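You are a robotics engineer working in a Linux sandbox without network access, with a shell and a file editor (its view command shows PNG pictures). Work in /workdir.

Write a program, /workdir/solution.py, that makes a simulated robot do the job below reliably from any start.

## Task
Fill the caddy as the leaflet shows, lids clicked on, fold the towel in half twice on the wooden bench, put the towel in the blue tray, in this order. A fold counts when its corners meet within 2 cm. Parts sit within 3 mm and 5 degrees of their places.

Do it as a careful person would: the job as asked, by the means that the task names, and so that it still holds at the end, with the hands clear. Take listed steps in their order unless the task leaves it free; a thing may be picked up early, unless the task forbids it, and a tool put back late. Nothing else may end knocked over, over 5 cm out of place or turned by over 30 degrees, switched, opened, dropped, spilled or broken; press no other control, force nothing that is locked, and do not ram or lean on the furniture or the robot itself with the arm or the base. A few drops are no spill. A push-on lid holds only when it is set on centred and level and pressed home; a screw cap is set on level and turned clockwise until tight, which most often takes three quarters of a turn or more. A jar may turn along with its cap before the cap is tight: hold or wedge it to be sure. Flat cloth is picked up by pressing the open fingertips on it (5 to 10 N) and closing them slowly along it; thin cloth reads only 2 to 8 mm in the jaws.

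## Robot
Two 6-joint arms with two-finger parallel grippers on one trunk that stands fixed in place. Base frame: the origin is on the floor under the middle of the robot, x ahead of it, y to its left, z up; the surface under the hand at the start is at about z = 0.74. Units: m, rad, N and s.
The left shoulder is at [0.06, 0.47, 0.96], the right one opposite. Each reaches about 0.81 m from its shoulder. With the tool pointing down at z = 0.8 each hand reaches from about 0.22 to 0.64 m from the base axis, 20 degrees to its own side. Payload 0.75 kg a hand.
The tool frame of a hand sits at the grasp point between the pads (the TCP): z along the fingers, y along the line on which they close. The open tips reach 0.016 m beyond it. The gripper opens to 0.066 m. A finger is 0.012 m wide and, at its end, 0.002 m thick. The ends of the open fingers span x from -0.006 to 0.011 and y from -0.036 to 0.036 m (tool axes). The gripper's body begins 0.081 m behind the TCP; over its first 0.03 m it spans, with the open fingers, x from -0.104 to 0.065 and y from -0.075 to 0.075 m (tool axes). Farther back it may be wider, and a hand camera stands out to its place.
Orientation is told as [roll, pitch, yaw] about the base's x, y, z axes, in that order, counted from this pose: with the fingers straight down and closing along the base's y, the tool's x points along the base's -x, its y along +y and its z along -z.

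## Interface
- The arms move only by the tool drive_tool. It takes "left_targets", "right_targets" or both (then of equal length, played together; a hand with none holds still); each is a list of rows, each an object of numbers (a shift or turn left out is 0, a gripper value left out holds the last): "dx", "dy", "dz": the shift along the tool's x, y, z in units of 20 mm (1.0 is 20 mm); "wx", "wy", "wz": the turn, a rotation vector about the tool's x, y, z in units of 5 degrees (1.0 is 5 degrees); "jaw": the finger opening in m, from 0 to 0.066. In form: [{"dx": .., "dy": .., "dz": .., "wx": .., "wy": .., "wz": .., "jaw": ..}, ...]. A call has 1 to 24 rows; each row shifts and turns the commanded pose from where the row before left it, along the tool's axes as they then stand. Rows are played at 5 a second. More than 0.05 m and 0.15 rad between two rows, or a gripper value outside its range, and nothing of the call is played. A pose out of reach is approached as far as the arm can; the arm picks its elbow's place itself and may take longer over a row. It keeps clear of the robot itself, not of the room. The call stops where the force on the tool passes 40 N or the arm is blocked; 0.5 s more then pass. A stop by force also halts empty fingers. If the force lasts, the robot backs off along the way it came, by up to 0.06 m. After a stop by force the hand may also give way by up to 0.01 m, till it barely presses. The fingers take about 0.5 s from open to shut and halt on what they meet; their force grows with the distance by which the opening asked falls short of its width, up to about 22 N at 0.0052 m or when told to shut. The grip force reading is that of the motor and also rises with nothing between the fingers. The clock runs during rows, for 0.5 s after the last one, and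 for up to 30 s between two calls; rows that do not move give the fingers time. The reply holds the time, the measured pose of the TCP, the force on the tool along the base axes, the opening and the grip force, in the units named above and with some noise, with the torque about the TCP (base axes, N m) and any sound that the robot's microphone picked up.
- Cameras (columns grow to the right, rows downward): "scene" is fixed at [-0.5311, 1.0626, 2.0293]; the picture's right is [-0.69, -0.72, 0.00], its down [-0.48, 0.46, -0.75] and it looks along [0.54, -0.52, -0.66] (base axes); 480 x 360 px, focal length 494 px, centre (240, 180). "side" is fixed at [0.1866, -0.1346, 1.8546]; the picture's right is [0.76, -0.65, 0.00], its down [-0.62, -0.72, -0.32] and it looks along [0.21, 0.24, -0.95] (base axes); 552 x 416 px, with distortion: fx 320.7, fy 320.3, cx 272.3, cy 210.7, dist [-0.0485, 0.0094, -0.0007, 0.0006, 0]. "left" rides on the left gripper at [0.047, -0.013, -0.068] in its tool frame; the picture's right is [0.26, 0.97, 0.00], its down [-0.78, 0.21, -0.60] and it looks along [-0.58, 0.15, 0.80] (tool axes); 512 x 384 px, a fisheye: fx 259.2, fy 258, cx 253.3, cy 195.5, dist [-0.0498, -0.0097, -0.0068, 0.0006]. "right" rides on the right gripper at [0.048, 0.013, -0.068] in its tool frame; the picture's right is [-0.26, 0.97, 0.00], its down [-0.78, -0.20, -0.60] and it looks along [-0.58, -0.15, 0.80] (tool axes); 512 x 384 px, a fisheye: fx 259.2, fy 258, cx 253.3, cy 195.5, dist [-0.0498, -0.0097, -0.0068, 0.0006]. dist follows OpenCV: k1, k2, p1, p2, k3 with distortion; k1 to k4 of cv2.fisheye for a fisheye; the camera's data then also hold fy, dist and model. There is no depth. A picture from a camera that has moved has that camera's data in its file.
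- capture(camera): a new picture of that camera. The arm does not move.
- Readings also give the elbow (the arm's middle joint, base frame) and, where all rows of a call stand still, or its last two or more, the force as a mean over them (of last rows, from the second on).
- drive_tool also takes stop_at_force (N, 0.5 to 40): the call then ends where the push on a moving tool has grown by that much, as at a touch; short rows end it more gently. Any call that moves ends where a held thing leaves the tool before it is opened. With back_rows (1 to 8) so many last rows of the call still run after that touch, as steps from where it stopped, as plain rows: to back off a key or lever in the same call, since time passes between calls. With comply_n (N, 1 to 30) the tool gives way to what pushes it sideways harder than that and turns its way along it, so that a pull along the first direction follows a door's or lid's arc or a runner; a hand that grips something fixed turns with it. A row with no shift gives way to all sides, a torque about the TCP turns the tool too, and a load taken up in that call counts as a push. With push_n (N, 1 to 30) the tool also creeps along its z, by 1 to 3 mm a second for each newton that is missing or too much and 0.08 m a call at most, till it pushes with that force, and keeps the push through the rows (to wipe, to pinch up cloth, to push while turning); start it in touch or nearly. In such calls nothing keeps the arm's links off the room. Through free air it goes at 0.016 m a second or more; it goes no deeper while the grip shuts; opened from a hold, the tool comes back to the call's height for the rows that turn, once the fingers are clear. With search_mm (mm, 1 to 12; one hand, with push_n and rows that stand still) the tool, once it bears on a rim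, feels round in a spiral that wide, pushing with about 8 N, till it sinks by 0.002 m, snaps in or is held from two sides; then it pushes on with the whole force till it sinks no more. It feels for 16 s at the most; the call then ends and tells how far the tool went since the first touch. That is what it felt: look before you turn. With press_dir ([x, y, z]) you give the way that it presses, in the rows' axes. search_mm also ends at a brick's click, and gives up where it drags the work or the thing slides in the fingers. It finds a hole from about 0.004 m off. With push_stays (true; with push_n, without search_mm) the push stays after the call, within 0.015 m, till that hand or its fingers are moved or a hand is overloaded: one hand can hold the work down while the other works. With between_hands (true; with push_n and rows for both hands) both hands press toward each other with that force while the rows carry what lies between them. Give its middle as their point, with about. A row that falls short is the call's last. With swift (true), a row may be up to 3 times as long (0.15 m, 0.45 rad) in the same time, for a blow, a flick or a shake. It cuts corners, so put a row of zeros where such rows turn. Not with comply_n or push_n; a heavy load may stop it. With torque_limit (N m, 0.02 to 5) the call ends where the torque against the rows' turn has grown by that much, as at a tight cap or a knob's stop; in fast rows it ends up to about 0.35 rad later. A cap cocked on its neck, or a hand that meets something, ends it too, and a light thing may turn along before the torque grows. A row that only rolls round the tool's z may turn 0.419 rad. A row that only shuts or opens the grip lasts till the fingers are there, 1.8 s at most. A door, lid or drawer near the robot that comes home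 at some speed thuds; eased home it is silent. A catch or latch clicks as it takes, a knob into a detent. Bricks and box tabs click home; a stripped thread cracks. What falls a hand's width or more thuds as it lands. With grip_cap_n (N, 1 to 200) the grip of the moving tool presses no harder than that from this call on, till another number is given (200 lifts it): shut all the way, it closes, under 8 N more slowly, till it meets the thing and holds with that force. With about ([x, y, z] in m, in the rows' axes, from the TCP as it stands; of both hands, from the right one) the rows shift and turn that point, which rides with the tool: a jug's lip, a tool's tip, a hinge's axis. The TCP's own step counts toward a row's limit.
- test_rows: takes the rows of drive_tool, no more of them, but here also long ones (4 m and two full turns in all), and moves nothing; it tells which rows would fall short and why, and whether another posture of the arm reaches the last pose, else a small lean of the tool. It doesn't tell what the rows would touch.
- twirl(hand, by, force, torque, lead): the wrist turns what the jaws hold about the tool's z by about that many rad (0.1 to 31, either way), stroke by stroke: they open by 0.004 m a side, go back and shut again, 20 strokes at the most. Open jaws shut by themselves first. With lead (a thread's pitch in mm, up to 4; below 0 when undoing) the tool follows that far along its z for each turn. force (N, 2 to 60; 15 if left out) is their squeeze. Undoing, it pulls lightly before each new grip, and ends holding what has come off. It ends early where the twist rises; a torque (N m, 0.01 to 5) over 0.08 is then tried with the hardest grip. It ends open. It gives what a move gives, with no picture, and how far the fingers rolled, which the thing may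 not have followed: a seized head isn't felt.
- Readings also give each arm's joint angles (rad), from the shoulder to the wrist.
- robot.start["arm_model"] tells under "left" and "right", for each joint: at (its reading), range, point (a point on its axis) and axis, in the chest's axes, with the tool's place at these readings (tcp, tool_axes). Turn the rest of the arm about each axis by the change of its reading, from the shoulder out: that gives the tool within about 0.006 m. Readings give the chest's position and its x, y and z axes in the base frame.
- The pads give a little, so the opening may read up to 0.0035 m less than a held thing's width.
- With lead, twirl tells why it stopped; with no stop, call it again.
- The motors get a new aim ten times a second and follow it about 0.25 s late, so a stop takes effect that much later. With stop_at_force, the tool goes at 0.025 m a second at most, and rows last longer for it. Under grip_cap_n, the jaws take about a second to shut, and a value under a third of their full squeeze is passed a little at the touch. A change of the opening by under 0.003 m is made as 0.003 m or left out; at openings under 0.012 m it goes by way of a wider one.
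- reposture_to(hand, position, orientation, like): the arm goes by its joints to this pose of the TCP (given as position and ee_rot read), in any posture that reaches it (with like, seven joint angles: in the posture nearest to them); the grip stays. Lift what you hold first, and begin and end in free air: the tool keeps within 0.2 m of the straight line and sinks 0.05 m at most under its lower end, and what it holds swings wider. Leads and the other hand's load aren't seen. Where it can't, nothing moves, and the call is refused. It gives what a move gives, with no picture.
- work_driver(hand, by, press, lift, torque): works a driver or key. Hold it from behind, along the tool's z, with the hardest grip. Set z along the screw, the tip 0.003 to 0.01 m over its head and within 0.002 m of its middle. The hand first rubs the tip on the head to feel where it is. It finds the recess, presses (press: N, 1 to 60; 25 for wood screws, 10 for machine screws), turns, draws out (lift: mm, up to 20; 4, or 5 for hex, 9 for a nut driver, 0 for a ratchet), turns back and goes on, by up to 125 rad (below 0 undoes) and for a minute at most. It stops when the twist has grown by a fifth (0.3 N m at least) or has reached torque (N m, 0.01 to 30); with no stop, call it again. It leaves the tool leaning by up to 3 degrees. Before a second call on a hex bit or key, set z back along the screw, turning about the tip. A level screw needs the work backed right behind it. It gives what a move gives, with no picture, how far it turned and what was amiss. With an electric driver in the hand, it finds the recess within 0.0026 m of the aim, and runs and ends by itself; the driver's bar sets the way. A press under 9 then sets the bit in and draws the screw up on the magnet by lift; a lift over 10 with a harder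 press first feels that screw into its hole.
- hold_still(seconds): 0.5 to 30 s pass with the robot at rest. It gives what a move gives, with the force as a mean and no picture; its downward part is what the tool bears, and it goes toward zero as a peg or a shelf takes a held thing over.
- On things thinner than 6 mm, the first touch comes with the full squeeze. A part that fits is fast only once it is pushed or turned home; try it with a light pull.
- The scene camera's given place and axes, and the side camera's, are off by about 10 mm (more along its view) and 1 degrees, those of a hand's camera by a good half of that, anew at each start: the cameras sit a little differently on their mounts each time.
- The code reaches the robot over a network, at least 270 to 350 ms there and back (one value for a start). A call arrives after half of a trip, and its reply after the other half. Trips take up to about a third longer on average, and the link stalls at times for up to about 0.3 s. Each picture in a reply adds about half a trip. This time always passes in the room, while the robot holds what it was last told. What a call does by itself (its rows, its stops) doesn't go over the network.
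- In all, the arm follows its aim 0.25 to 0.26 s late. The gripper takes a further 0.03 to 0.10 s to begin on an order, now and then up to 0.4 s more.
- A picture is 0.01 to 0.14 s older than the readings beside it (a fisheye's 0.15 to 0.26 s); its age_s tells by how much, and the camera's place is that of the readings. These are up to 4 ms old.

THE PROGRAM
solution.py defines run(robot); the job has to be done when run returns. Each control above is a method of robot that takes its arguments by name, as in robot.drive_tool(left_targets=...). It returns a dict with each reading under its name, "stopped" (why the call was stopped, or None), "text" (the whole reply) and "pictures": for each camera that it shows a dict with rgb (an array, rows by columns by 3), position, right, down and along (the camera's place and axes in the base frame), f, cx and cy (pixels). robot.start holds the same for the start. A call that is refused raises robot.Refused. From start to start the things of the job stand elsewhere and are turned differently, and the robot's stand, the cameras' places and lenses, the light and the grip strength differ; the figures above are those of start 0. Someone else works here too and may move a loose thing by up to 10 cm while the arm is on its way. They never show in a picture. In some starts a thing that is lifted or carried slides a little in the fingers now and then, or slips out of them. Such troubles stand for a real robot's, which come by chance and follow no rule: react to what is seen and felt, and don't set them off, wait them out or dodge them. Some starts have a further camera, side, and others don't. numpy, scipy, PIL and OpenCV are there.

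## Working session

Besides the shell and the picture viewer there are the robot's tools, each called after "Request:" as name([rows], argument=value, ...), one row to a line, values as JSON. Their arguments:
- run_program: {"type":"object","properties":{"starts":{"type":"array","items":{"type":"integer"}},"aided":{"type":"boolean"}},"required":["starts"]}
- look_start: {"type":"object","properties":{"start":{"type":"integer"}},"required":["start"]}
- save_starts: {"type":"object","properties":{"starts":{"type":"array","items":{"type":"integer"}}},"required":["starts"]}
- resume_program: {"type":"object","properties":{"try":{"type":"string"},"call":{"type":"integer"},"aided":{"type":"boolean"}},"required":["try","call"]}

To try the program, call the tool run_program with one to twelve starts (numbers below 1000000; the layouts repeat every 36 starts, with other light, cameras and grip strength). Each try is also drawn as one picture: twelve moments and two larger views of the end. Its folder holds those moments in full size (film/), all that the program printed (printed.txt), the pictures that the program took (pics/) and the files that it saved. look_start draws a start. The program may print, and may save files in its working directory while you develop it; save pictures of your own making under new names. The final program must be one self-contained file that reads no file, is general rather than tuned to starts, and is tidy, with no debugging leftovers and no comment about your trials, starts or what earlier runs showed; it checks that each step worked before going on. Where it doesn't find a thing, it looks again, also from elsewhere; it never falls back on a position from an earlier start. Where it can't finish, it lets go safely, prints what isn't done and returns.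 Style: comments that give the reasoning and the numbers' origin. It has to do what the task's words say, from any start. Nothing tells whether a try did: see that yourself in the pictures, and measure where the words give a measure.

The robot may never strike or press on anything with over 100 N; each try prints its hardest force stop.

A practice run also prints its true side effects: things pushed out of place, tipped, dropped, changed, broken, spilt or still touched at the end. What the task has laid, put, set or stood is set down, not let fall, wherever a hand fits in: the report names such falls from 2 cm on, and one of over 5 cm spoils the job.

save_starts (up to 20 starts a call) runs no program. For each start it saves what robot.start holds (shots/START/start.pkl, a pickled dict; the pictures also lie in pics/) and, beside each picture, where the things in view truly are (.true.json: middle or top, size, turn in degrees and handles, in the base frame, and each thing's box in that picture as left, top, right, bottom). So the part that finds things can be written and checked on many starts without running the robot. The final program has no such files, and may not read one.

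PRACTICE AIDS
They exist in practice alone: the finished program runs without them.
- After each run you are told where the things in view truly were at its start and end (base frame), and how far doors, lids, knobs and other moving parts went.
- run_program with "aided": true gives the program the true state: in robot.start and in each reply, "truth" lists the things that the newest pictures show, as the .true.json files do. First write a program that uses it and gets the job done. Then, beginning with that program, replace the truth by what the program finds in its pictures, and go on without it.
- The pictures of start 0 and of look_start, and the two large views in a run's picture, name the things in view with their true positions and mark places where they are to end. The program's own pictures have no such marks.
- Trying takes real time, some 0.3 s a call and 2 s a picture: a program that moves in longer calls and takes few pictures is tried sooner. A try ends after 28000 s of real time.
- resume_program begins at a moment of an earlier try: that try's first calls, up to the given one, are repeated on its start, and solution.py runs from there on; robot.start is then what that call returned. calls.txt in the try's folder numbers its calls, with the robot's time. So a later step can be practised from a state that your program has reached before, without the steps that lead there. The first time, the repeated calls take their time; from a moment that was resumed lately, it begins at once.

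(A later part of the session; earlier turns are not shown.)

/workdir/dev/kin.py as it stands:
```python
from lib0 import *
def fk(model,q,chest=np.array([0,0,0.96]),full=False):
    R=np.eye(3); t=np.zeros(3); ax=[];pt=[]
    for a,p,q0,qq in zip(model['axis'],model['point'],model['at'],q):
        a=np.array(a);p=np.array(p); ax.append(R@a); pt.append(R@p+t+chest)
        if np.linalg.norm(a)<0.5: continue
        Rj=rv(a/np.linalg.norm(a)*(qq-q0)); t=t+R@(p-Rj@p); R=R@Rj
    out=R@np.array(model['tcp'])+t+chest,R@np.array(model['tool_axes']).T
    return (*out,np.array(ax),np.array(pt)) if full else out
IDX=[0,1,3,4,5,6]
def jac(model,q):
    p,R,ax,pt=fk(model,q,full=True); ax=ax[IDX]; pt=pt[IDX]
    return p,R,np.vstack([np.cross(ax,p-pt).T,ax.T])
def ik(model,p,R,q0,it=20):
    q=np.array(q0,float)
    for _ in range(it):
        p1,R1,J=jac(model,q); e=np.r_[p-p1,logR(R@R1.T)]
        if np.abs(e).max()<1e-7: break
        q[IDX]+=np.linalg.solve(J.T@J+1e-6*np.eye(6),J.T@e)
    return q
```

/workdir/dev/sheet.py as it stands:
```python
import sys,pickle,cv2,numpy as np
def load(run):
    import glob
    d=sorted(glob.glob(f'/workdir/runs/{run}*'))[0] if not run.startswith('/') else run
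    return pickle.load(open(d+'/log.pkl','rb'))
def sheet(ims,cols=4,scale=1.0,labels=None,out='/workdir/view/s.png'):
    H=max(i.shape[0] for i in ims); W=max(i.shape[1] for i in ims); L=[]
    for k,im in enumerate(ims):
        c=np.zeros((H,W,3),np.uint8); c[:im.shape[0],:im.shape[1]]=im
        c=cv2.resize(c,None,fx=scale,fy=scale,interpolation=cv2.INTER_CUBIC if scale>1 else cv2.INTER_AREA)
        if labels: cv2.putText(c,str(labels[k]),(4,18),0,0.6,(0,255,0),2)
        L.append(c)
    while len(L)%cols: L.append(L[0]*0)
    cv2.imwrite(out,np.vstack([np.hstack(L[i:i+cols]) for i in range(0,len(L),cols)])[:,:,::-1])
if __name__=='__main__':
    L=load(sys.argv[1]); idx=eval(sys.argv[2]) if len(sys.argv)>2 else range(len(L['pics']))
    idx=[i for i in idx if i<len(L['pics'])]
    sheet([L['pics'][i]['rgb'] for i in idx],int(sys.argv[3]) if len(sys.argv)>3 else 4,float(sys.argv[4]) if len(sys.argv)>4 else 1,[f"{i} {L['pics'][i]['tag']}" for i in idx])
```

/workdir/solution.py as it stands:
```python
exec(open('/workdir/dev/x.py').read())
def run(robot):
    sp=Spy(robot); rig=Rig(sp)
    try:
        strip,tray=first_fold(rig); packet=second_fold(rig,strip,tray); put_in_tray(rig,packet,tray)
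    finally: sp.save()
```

```bash
cd /workdir/dev; python - <<'E'
from sheet import *
for r in ['006_start0','008_start0','008_start36']:
    L=load(r); print(r,[(i,p['cam'][0],p.get('tag')) for i,p in enumerate(L['pics'])], L.keys(), L['pics'][0].keys())
T=L['start']['truth']
for t in T: print(t)
E
cat ../runs/008_start0/solution.py; sed -n 1,200p aid.py
```

```text
006_start0 [(0, 'l', ''), (1, 'l', ''), (2, 'l', ''), (3, 'l', ''), (4, 'l', ''), (5, 'l', ''), (6, 'l', ''), (7, 'l', ''), (8, 'l', ''), (9, 'r', ''), (10, 'r', '')] dict_keys(['start', 'log', 'pics']) dict_keys(['position', 'right', 'down', 'along', 'f', 'cx', 'cy', 'fy', 'dist', 'model', 'age_s', 'rgb', 'cam', 'tag', 'truth', 'reading', 'call'])
008_start0 [(0, 'l', 'cal'), (1, 'l', 'cal'), (2, 'l', 'cal'), (3, 'l', 'cal'), (4, 'l', 'pre syrup bottle'), (5, 'l', 'at'), (6, 'l', 'held'), (7, 'l', 'over'), (8, 'l', 'over'), (9, 'l', 'over'), (10, 'l', 'over'), (11, 'l', 'in'), (12, 'l', 'after'), (13, 'l', 'pre sugar shaker'), (14, 'l', 'at'), (15, 'l', 'held'), (16, 'l', 'over'), (17, 'l', 'over'), (18, 'l', 'over'), (19, 'l', 'in'), (20, 'l', 'after'), (21, 'l', 'pre bottle lid'), (22, 'l', 'at'), (23, 'l', 'held'), (24, 'l', 'over'), (25, 'l', 'over'), (26, 'l', 'over'), (27, 'l', 'in'), (28, 'l', 'in'), (29, 'l', 'in'), (30, 'l', 'after'), (31, 'l', 'pre shaker lid'), (32, 'l', 'at'), (33, 'l', 'held'), (34, 'l', 'over'), (35, 'l', 'over'), (36, 'l', 'over'), (37, 'l', 'over'), (38, 'l', 'over'), (39, 'l', 'in'), (40, 'l', 'in'), (41, 'l', 'in'), (42, 'l', 'after')] dict_keys(['start', 'log', 'pics']) dict_keys(['position', 'right', 'down', 'along', 'f', 'cx', 'cy', 'fy', 'dist', 'model', 'age_s', 'rgb', 'cam', 'tag', 'truth', 'reading', 'call'])
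008_start36 [(0, 'l', 'cal'), (1, 'l', 'cal'), (2, 'l', 'cal'), (3, 'l', 'cal'), (4, 'l', 'pre syrup bottle'), (5, 'l', 'at'), (6, 'l', 'held'), (7, 'l', 'over'), (8, 'l', 'over'), (9, 'l', 'in'), (10, 'l', 'after'), (11, 'l', 'pre sugar shaker'), (12, 'l', 'at'), (13, 'l', 'held'), (14, 'l', 'over'), (15, 'l', 'over'), (16, 'l', 'over'), (17, 'l', 'over'), (18, 'l', 'in'), (19, 'l', 'after'), (20, 'l', 'pre bottle lid'), (21, 'l', 'at'), (22, 'l', 'held'), (23, 'l', 'over'), (24, 'l', 'over'), (25, 'l', 'over'), (26, 'l', 'in'), (27, 'l', 'in'), (28, 'l', 'in'), (29, 'l', 'after'), (30, 'l', 'pre shaker lid'), (31, 'l', 'at'), (32, 'l', 'held'), (33, 'l', 'over'), (34, 'l', 'over'), (35, 'l', 'over'), (36, 'l', 'over'), (37, 'l', 'over'), (38, 'l', 'in'), (39, 'l', 'in'), (40, 'l', 'in'), (41, 'l', 'after')] dict_keys(['start', 'log', 'pics']) dict_keys(['position', 'right', 'down', 'along', 'f', 'cx', 'cy', 'fy', 'dist', 'model', 'age_s', 'rgb', 'cam', 'tag', 'truth', 'reading', 'call'])
{'name': 'topping caddy', 'centre': [0.378, 0.372, 0.755], 'size': [0.132, 0.132, 0.03], 'yaw': -93.0, 'tilt': 0, 'foot_top_z': [0.74, 0.77]}
{'name': 'syrup bottle', 'centre': [0.579, 0.334, 0.799], 'size': [0.04, 0.04, 0.118], 'yaw': -173.0, 'tilt': 0, 'foot_top_z': [0.74, 0.858]}
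{'name': 'oil bottle', 'centre': [0.546, 0.628, 0.799], 'size': [0.04, 0.04, 0.118], 'yaw': -78.0, 'tilt': 0, 'foot_top_z': [0.74, 0.858]}
{'name': 'sugar shaker', 'centre': [0.42, 0.554, 0.772], 'size': [0.04, 0.04, 0.064], 'yaw': -99.0, 'tilt': 0, 'foot_top_z': [0.74, 0.804]}
{'name': 'cocoa shaker', 'centre': [0.645, 0.557, 0.772], 'size': [0.04, 0.04, 0.064], 'yaw': 7.0, 'tilt': 0, 'foot_top_z': [0.74, 0.804]}
{'name': 'bottle lid', 'centre': [0.398, 0.484, 0.757], 'size': [0.031, 0.031, 0.034], 'yaw': -155.0, 'tilt': 0, 'foot_top_z': [0.74, 0.774]}
{'name': 'bottle lid', 'centre': [0.355, 0.554, 0.757], 'size': [0.031, 0.031, 0.034], 'yaw': 43.0, 'tilt': 0, 'foot_top_z': [0.74, 0.774]}
{'name': 'shaker lid', 'centre': [0.754, 0.345, 0.747], 'size': [0.041, 0.041, 0.014], 'yaw': -170.0, 'tilt': 0, 'foot_top_z': [0.74, 0.754]}
{'name': 'shaker lid', 'centre': [0.609, 0.406, 0.747], 'size': [0.041, 0.041, 0.014], 'yaw': -11.0, 'tilt': 0, 'foot_top_z': [0.74, 0.754]}
{'name': 'towel', 'centre': [0.452, 0.054, 0.741], 'corners': [[0.286, -0.179, 0.741], [0.604, -0.183, 0.741], [0.611, 0.279, 0.741], [0.294, 0.282, 0.743]], 'top_z': 0.743, 'own_corners': [[0.286, -0.179, 0.741], [0.604, -0.183, 0.741], [0.611, 0.279, 0.741], [0.294, 0.282, 0.743]], 'lies_open': 1.0}
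{'name': 'wooden bench', 'top': [0.56, 0.05, 0.74], 'size': [1.28, 0.66], 'yaw': -90.0}
{'name': 'blue tray', 'top': [0.415, -0.315, 0.745], 'size': [0.206, 0.276], 'yaw': -90.0}
{'name': 'blue tray', 'centre': [0.415, -0.315, 0.755], 'size': [0.216, 0.286, 0.03], 'yaw': -90.0, 'tilt': 0, 'foot_top_z': [0.74, 0.77]}
import sys; sys.path.insert(0,'/workdir/dev')
from aid import *
def run(robot):
    quiet(); b=Aid(robot); n=startno(); h='left'
    try:
        b.calibrate(); T=[p for p in b.pics][0]['truth']; T={'truth':T}
        H=holes(things(T,'topping caddy')[0]); up=np.array([0,0,1.])
        def pick(name,c,z,tilt):
            R=tool_R(heading(h,c),D(tilt)); g=np.array([c[0],c[1],z])-R[:,0]*0.002
            b.to(h,np.r_[b.true(h)[0][:2],0.97],b.true(h)[1]); b.to(h,np.r_[g[:2],0.97],R,jaw=0.066)
            b.to(h,g+up*0.06,R); b.fix(h,g+up*0.06,R,1); b.look(h,'pre '+name); b.shift(h,-up*0.05,step=0.02); b.fix(h,g,R,2); b.look(h,'at'); b.tell(h,'at',name,c)
            b.grip(h,0.0,3); b.tell(h,'closed',name,c); b.shift(h,up*(0.14),step=0.03); b.look(h,'held'); b.tell(h,'lifted',name,c)
        def over(name,hole,zc,tilt,err):
            p,_=b.true(h); t=b.near(name,p); R=tool_R(0,D(tilt)); dz=p[2]-t['centre'][2]
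            b.to(h,np.r_[hole[:2],p[2]+0.02],R); g=np.r_[hole[:2],zc+dz]
            b.to(h,g+up*0.02,R); b.fix(h,g+up*0.02,R,1); b.look(h,'over'); b.tell(h,'over',name,hole)
            for i in range(4):
                t=b.near(name,hole); e=np.r_[hole[:2]+err,zc]-t['centre']
                if i and np.linalg.norm(e[:2])<0.0012: break
                b.shift(h,e); b.look(h,'over'); b.tell(h,'over',name,hole)
        def let_go(name,hole):
            b.grip(h,0.052,3); b.tell(h,'open',name,hole); b.shift(h,up*0.06); b.look(h,'after'); b.tell(h,'after',name,hole)
        err={0:[0,0],36:[0.003,0],72:[0,0.003],108:[-0.002,-0.002]}[n]; err=np.array(err)
        for name,z,tilt,half in(('syrup bottle',0.815,15,0.059),('sugar shaker',0.785,15,0.032)):
            pick(name,np.array(things(T,name)[0]['centre']),z,tilt); over(name,H[name],0.775+half,tilt,err)
            pd=[float(v) for v in b.cmd[h][1].T@-up]
            r=b.play({h:[b.cmd[h]]*10},push_n=8,search_mm=5,press_dir=pd); print(r['text']); b.sync(h); b.look(h,'in'); b.tell(h,'in',name,H[name])
            let_go(name,H[name])
        for name,on,z,tilt,half in(('bottle lid','syrup bottle',0.764,15,0.017),('shaker lid','sugar shaker',0.758,15,0.007)):
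            c=min((np.array(t['centre']) for t in things(T,name)),key=lambda c:c[0]); t=b.near(on,H[on]); at=np.array(t['centre']); top=t['foot_top_z'][1]
            pick(name,c,z,tilt); over(name,at,top+half+0.005,tilt,err*0.7)
            pd=[float(v) for v in b.cmd[h][1].T@-up]
            for f in(5,15,25):
                r=b.play({h:[b.cmd[h]]*15},push_n=f,press_dir=pd); print(r['text']); b.look(h,'in'); b.tell(h,f'push {f}',name,at)
            b.sync(h); let_go(name,at)
    finally: b.save()
from cam import *
import fit0
from fit0 import samp
from kin import *
from scipy.optimize import least_squares
D=math.radians
def finger_pts(jaw=0.066):
    A=np.array([0.01467,0.01403,-0.014]); B=np.array([0.00861,0.001,0.016]); B2=np.array([0.00861,0,0.016]); C=np.array([-0.00131,0,0.016]); E=np.array([-0.01178,0.00275,-0.014])
    t=np.linspace(0.1,0.9,10)[:,None]; t2=np.linspace(0.25,0.8,6)[:,None]
    P=np.vstack([B+(A-B)*t,B2+(C-B2)*t2,C+(E-C)*t])+[0,jaw/2,0]; T=np.vstack([np.tile(B-A,(10,1)),np.tile(C-B2,(6,1)),np.tile(E-C,(10,1))])
    T/=np.linalg.norm(T,axis=1,keepdims=True); m=np.array([1,-1,1])
    return np.vstack([P*m,P]),np.vstack([T*m,T]),np.r_[-np.ones(26),np.ones(26)]
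def nominal(pic,h):
    s=1 if h=='left' else -1
    R=np.array([[0.256*s,0.967,0],[-0.776,0.205*s,-0.596],[-0.576,0.153*s,0.803]]).T; u,_,vt=np.linalg.svd(R)
    return Cam(pic,u@vt,np.array([0.0475,-0.0126*s,-0.0685]))
def mount(pic,h):
    c=nominal(pic,h); v=cv2.GaussianBlur(pic['rgb'].astype(np.float32),(0,0),0.7).max(-1); P,T,sg=finger_pts()
    def nor(c):
        uv=c.proj(P); t=c.proj(P+T*1e-3)-uv; t/=np.linalg.norm(t,axis=1,keepdims=True); return uv,np.c_[-t[:,1],t[:,0]]*sg[:,None]
    r_=np.arange(-0.02,0.0201,0.002); Gd=np.stack(np.meshgrid(r_,r_,np.arange(-0.024,0.0241,0.003)),-1).reshape(-1,3)
    uv,n=nor(c); U=c.proj(P[None,::2]-Gd[:,None]); lv=np.log(cv2.GaussianBlur(v,(0,0),1.5)+15)
    x=np.r_[Gd[np.argmax((samp(lv,U+4*n[::2])-samp(lv,U-4*n[::2])).sum(1))],0,0,0]
    for K in(8,4,2):
        uv,n=nor(c.moved(x)); s=np.arange(-K-1.5,K+1.51,0.25); pr=samp(v,uv[:,None]+n[:,None]*s[None,:,None]); gr=(pr[:,6:]-pr[:,:-6])/(pr[:,:-6]+60)**0.3; s=s[3:-3]
        tg=uv+n*s[np.argmax(gr,1)][:,None]
        x=least_squares(lambda x:np.r_[((c.moved(x).proj(P)-tg)*n).sum(1),x[:3]/0.007*0.3,x[3:]/0.008*2],x,loss='soft_l1',x_scale=1e-3).x
    c=c.moved(x); return c.p,c.R
class Aid(Bot):
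    def __init__(s,robot,cal=None):
        super().__init__(robot); s.off={h:np.zeros(7) for h in SH}
        if cal: s.model,s.mount,s.off=cal; s.truth={}
        else:
            s.model=robot.start['arm_model']; s.mount={h:mount(robot.start['pictures'][h],h) for h in SH}
    def corr(s,h,q,off=None):
        q=np.array(q); p0,R0_=fk(s.model[h],q); p1,R1=fk(s.model[h],q+(s.off[h] if off is None else off)); return p1-p0,R1@R0_.T
    def true(s,h,r=None,off=None):
        r=r or s.last; dp,dR=s.corr(h,r[h+'_joint angles'],off); return np.array(r[h+'_position'])+dp,dR@rot_of(r[h+'_ee_rot'])
    def aim(s,h,p,R):
        q=ik(s.model[h],np.array(p),R,s.last[h+'_joint angles']); dp,dR=s.corr(h,q,-s.off[h]); return np.array(p)+dp,dR@R
    def to(s,h,p,R,step=0.04,still=1,**kw): return s.go(h,*s.aim(h,p,R),step=step,still=still,**kw)
    def fix(s,h,p,R,n=2,tol=0.001):
        for i in range(n):
            a,A=s.true(h); c=s.cmd[h]
            if np.linalg.norm(p-a)<tol: break
            s.go(h,c[0]+(p-a),R@A.T@c[1])
    def shift(s,h,d,**kw): return s.go(h,s.cmd[h][0]+np.array(d),**kw)
    def grip(s,h,j,n=2,**kw): return s.play({h:[(*s.cmd[h],j)]*n},**kw)
    def cam(s,pic):
        h=pic['cam']; p,R=s.true(h,pic['reading']); m=s.mount[h]; return Cam(pic,R@m[1],p+R@m[0])
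    def calibrate(s,h='left'):
        obs=[]
        for p,R in [((0.33,0.42,1.05),tool_R()),((0.5,0.42,1.0),tool_R(0,D(10))),((0.31,0.38,0.97),tool_R(D(40))),((0.33,0.42,0.95),tool_R(D(-40),D(15),0))]:
            s.go(h,np.array(p),R); pic=s.look(h,'cal'); c,good,n,med=fit0.solve(pic); print('cal',good,n,med)
            if good>0.6*n: obs.append((pic,c))
        m=s.mount[h]
        def res(x):
            o=np.zeros(7); o[IDX]=x[:6]; out=[x[:6]/0.04,x[6:]/0.008]
            for pic,c in obs:
                p,R=s.true(h,pic['reading'],o); out+=[(p+R@m[0]-c.p)/0.002,logR(R@m[1]@rv(x[6:])@c.R.T)/0.007]
            return np.concatenate(out)
        r=least_squares(res,np.zeros(9),x_scale=0.01); s.off[h][IDX]=r.x[:6]; s.mount[h]=(m[0],m[1]@rv(r.x[6:])); print('offsets',np.degrees(r.x),'res',r.fun[9:].reshape(-1,6).round(1))
        pickle.dump((s.model,s.mount,s.off),open(f'/workdir/dev/cal_{startno()}.pkl','wb'))
    def near(s,name,p):
        L=things(s.last,name)
        return min(L,key=lambda t:np.linalg.norm(np.array(t['centre'][:2])-p[:2])) if L else None
    def tell(s,h,tag,name=None,at=None):
        p,R=s.true(h); s.show(h,tag); t=name and s.near(name,p if at is None else at)
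        if t: print('      true tcp',p,name,t['centre'],'tilt',t['tilt'],t.get('foot_top_z'),'' if at is None else ('off',((np.array(t['centre'][:2])-at[:2])*1000).round(1)),{k:v for k,v in t.items() if k not in('name','centre','size','yaw','tilt','foot_top_z')})
def holes(t):
    c=np.array(t['centre']); R=Rz(D(t['yaw']+90))
    return {n:c+R@[a*0.031,b*0.031,0.015] for n,a,b in(('syrup bottle',1,1),('oil bottle',1,-1),('sugar shaker',-1,1),('cocoa shaker',-1,-1))}
```

```bash
cd /workdir/dev; python sheet.py 008_start0 "[4,6,9,12,13,15,18,20,21,23,25,30,31,33,36,39]" 4 0.75; cp ../view/s.png ../view/s1.png; python sheet.py 006_start0 "range(9)" 3 1; cat fit0.py | head -80
```

```text
from cam import *
from scipy.optimize import least_squares
from scipy import ndimage as ndi
G=dict(pitch=0.031,hole=0.021,half=0.066,lidr=0.0155,lidh=0.034,bluer=0.0205,blueh=0.014,body=0.02)
def ring(c,r,z,a):
    P=np.c_[c[0]+r*np.cos(a),c[1]+r*np.sin(a),np.full(len(a),z)]; T=np.c_[-np.sin(a),np.cos(a),0*a]; return P,T
def sil(c,r,z0,z1,eye,n=6):
    d=eye[:2]-c[:2]; L=np.linalg.norm(d); a0=math.atan2(d[1],d[0]); da=math.acos(min(1,r/L)); P=[]
    for s in(-1,1):
        a=a0+s*da; P.append(np.c_[np.full(n,c[0]+r*math.cos(a)),np.full(n,c[1]+r*math.sin(a)),np.linspace(z0,z1,n)])
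    P=np.vstack(P); return P,np.tile([0,0,1.],(len(P),1)),a0,da
def model(truth,eye,g=G):
    out=[]
    for t in truth:
        n=t['name']
        if n=='topping caddy':
            c=np.array(t['centre']); R=Rz(math.radians(t['yaw']))
            for k in range(4):
                Rk=R@Rz(k*np.pi/2); s=np.linspace(-0.052,0.052,14)
                out.append((np.c_[np.full(14,g['half']),s,np.full(14,0.015)]@Rk.T+c,np.tile(Rk[:,1],(14,1))))
                out.append(ring(c+Rk@[g['pitch'],g['pitch'],0],g['hole'],0.77,np.linspace(0,6.283,24,endpoint=False)))
        elif 'lid' in n:
            c=np.array(t['centre']); r,h=(g['lidr'],g['lidh']) if 'bottle' in n else (g['bluer'],g['blueh'])
            P,T,a0,da=sil(c,r,0.744,0.74+h-0.003,eye,4); out.append((P,T))
            out.append(ring(c,r,0.74+h,a0+np.linspace(da,2*np.pi-da,14)))
            out.append(ring(c,r,0.74,a0+np.linspace(-da,da,8)))
        elif 'bottle' in n or 'shaker' in n:
            c=np.array(t['centre']); P,T,a0,da=sil(c,g['body'],0.744,0.81 if 'bottle' in n else 0.785,eye,10); out.append((P,T))
            out.append(ring(c,g['body'],0.74,a0+np.linspace(-da,da,8)))
        elif n=='wooden bench':
            c=np.array(t['top']); w,d=t['size']
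            out.append((np.c_[np.full(40,c[0]-d/2),c[1]+np.linspace(-w/2,w/2,40),np.full(40,0.74)],np.tile([0,1.,0],(40,1))))
            out.append((np.c_[c[0]+np.linspace(-d/2,d/2-0.05,30),np.full(30,c[1]+w/2),np.full(30,0.74)],np.tile([1,0.,0],(30,1))))
    return np.vstack([o[0] for o in out]),np.vstack([o[1] for o in out])
def prep(rgb):
    f=rgb.astype(np.float32); m=f.mean(-1,keepdims=True); f=m+(f-m)*2.0
    dark=cv2.GaussianBlur(rgb,(0,0),1.5).max(-1)<38
    dark=cv2.morphologyEx(dark.astype(np.uint8),cv2.MORPH_OPEN,np.ones((5,5)))
    n,lab,st,_=cv2.connectedComponentsWithStats(dark); big=np.isin(lab,[i for i in range(1,n) if st[i,4]>3000])
    return f,cv2.dilate(big.astype(np.uint8),np.ones((7,7)))>0
def normals(cam,P,T):
    uv=cam.proj(P); t=cam.proj(P+T*1e-3)-uv; t/=np.linalg.norm(t,axis=1,keepdims=True)+1e-12; return uv,np.c_[t[:,1],-t[:,0]]
def samp(f,uv): 
    uv=uv.astype(np.float32); return cv2.remap(f,uv[...,0],uv[...,1],cv2.INTER_LINEAR,borderMode=cv2.BORDER_REPLICATE)
def inside(uv,mask):
    ok=(uv[:,0]>3)&(uv[:,0]<mask.shape[1]-4)&(uv[:,1]>3)&(uv[:,1]<mask.shape[0]-4)
    i=np.clip(np.round(uv).astype(int),0,[mask.shape[1]-1,mask.shape[0]-1]); return ok&~mask[i[:,1],i[:,0]]
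def search(f,uv,n,K):
    s=np.arange(-K-1.5,K+1.51,0.5); pr=samp(f,uv[:,None]+n[:,None]*s[None,:,None])
    g=np.linalg.norm(pr[:,4:]-pr[:,:-4],axis=-1); s=s[2:-2]
    k=np.argmax((g*np.exp(-0.5*(s/K)**2))[:,1:-1],1)+1; i=np.arange(len(k))
    a,b,c=g[i,k-1],g[i,k],g[i,k+1]; ok=(b>=a)&(b>=c)&(b>8)
    return s[k]+0.5*np.clip(0.5*(a-c)/(a-2*b+c-1e-9),-1,1),ok
def coarse(cam,truth,f,mask,span=6,step=1.0):
    P,T=model(truth,cam.p); fb=cv2.GaussianBlur(f,(0,0),2.0)
    uv,n=normals(cam,P,T); best=(-1,None)
    J=np.stack([(cam.moved(np.eye(6)[3+k]*1e-3).proj(P)-uv)/1e-3 for k in range(3)],-1)
    r=np.radians(np.arange(-span,span+0.1,step)); W=np.stack(np.meshgrid(r,r,r),-1).reshape(-1,3)
    U=uv[None]+np.einsum('nij,wj->wni',J,W)
    g=np.linalg.norm(samp(fb,U+n*2)-samp(fb,U-n*2),axis=-1); ok=inside(U.reshape(-1,2),mask).reshape(g.shape)
    sc=(np.sqrt(g)*ok).sum(1)/(ok.sum(1)+30); return cam.moved(np.r_[0,0,0,W[np.argmax(sc)]])
def refine(cam,truth,f,mask,Ks=(6,4,3,2,2),g=G):
    f=cv2.GaussianBlur(f,(0,0),0.6); c0=cam
    for K in Ks:
        P,T=model(truth,cam.p,g); uv,n=normals(cam,P,T); d,ok=search(f,uv,n,K); ok&=inside(uv,mask)
        tgt=uv+n*d[:,None]
        def res(x): return np.r_[((cam.moved(x).proj(P[ok])-tgt[ok])*n[ok]).sum(1),(cam.p+x[:3]-c0.p)/0.02]
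        s=least_squares(res,np.zeros(6),loss='cauchy',f_scale=K/5,x_scale=1e-3); cam=cam.moved(s.x)
    cam.obs=(ok,tgt,n); r=res(s.x*0)[:-3]
    return cam,(np.abs(r)<1).sum(),inside(uv,mask).sum(),np.median(np.abs(r))
def solve(pic,g=G):
    f,mask=prep(pic['rgb']); cam=coarse(Cam(pic),pic['truth'],f,mask); return refine(cam,pic['truth'],f,mask,g=g)
```

View /workdir/view/s1.png

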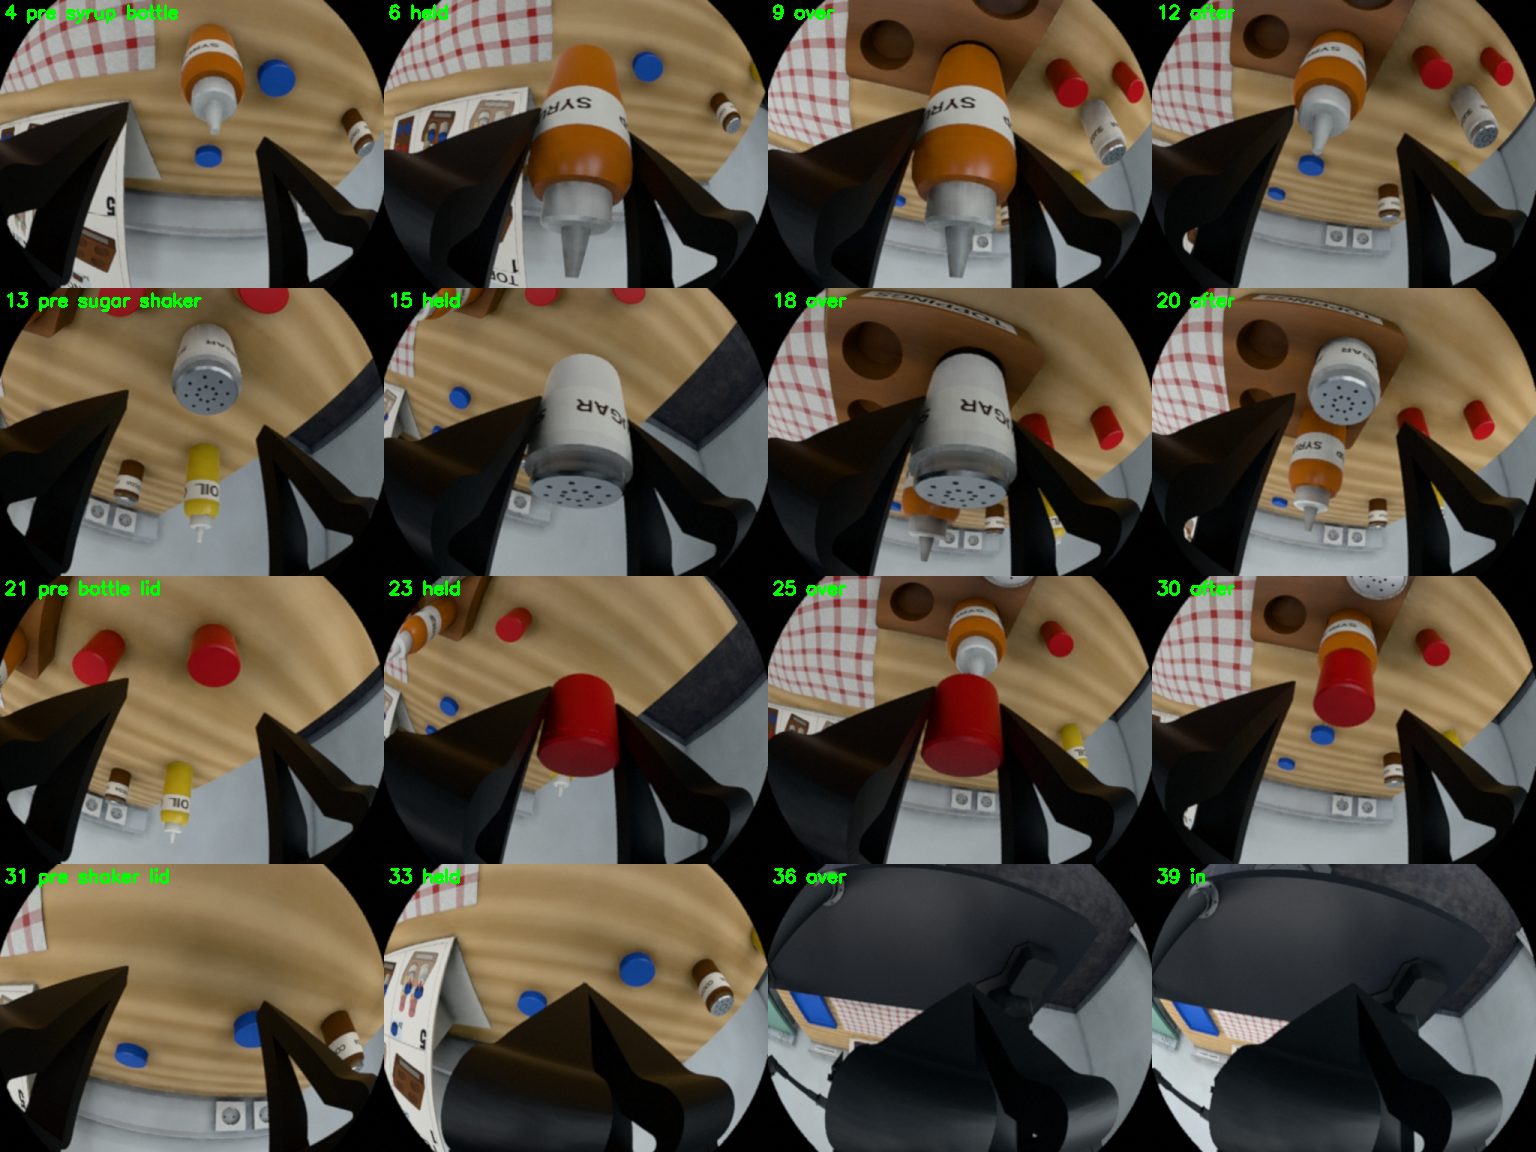

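View /workdir/view/s.png

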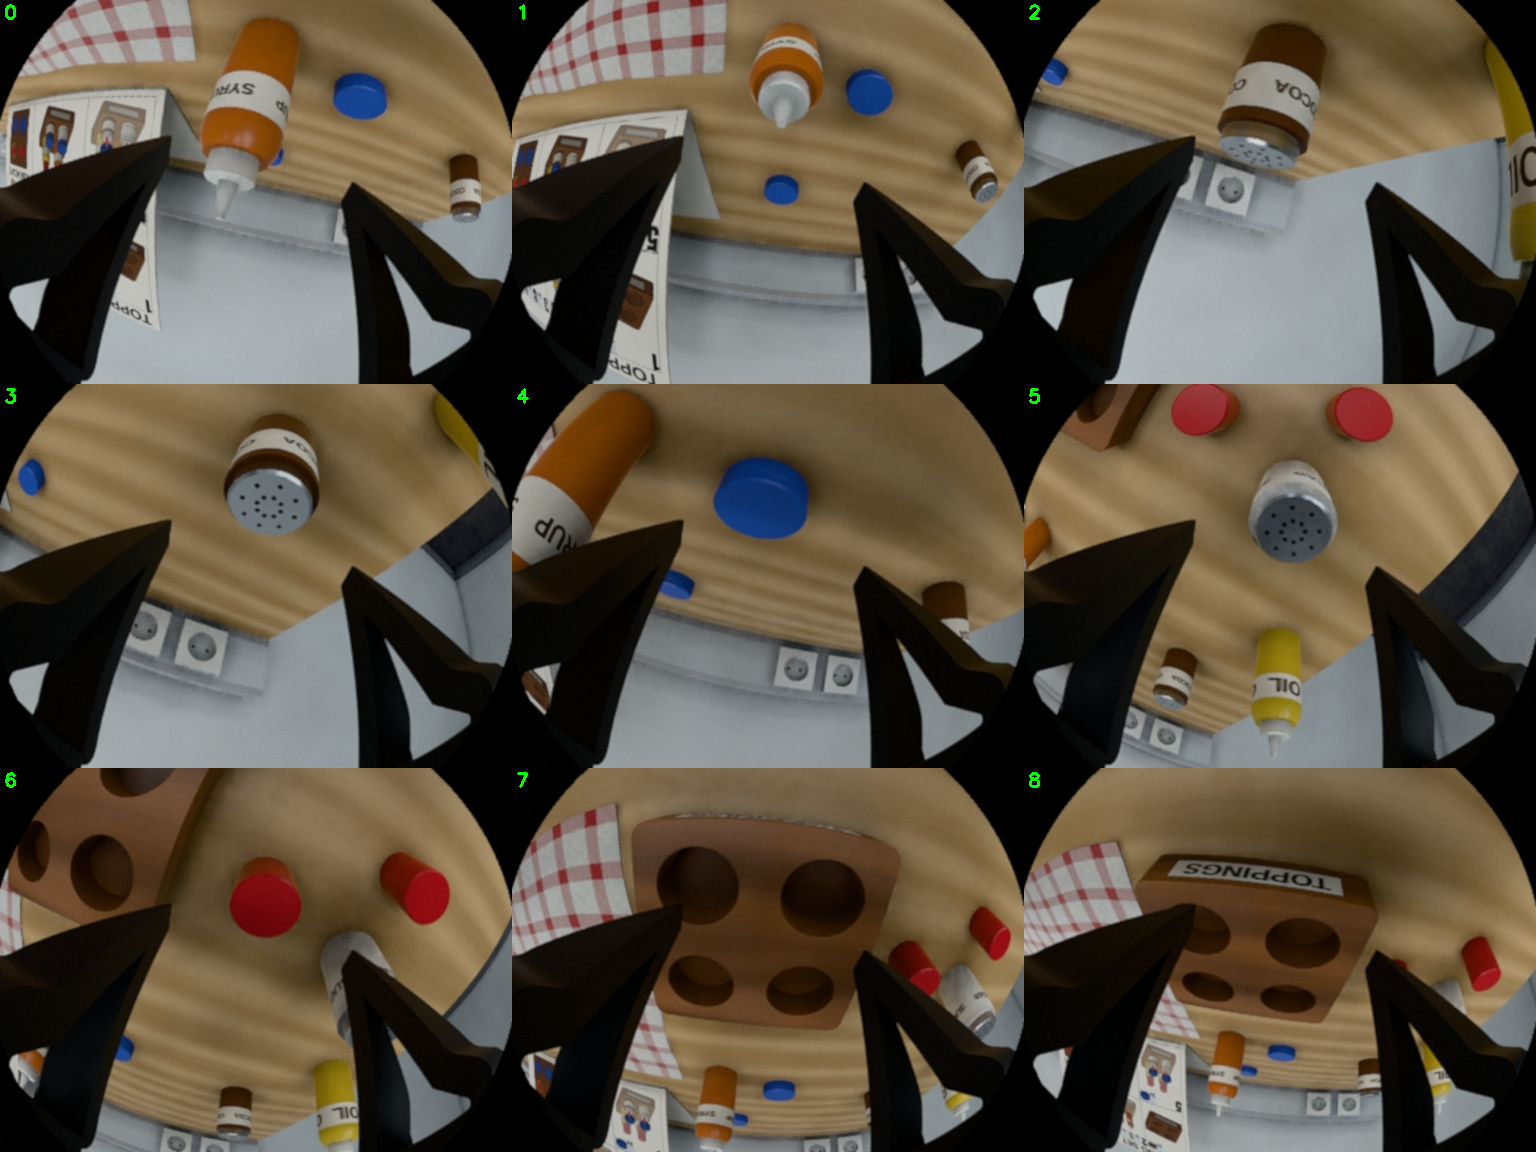

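```bash
cd /workdir/dev; python - <<'E'
from sheet import *
L=load('006_start0'); ims=[L['pics'][i]['rgb'] for i in (9,10)]
for i in (9,10): print({k:v for k,v in L['pics'][i]['reading'].items() if 'position' in k or 'rot' in k})
sheet(ims,2,1.5)
E
ls -la ../runs/*/log.pkl | wc -l; du -sh ../runs
```

```text
{'left_position': [0.2978, 0.4981, 0.9949], 'left_ee_rot': [-0.012, 0.005, -0.002], 'right_position': [0.4766, 0.0008, 0.971], 'right_ee_rot': [0.237, -0.187, -0.024], 'chest position': [0.0002, 0.0001, 0.9598]}
{'left_position': [0.297, 0.4987, 0.9962], 'left_ee_rot': [-0.011, 0.011, -0.003], 'right_position': [0.5261, 0.0274, 0.9059], 'right_ee_rot': [0.513, -0.532, -0.148], 'chest position': [0.0002, 0.0001, 0.9598]}
118
3.6G	../runs
```

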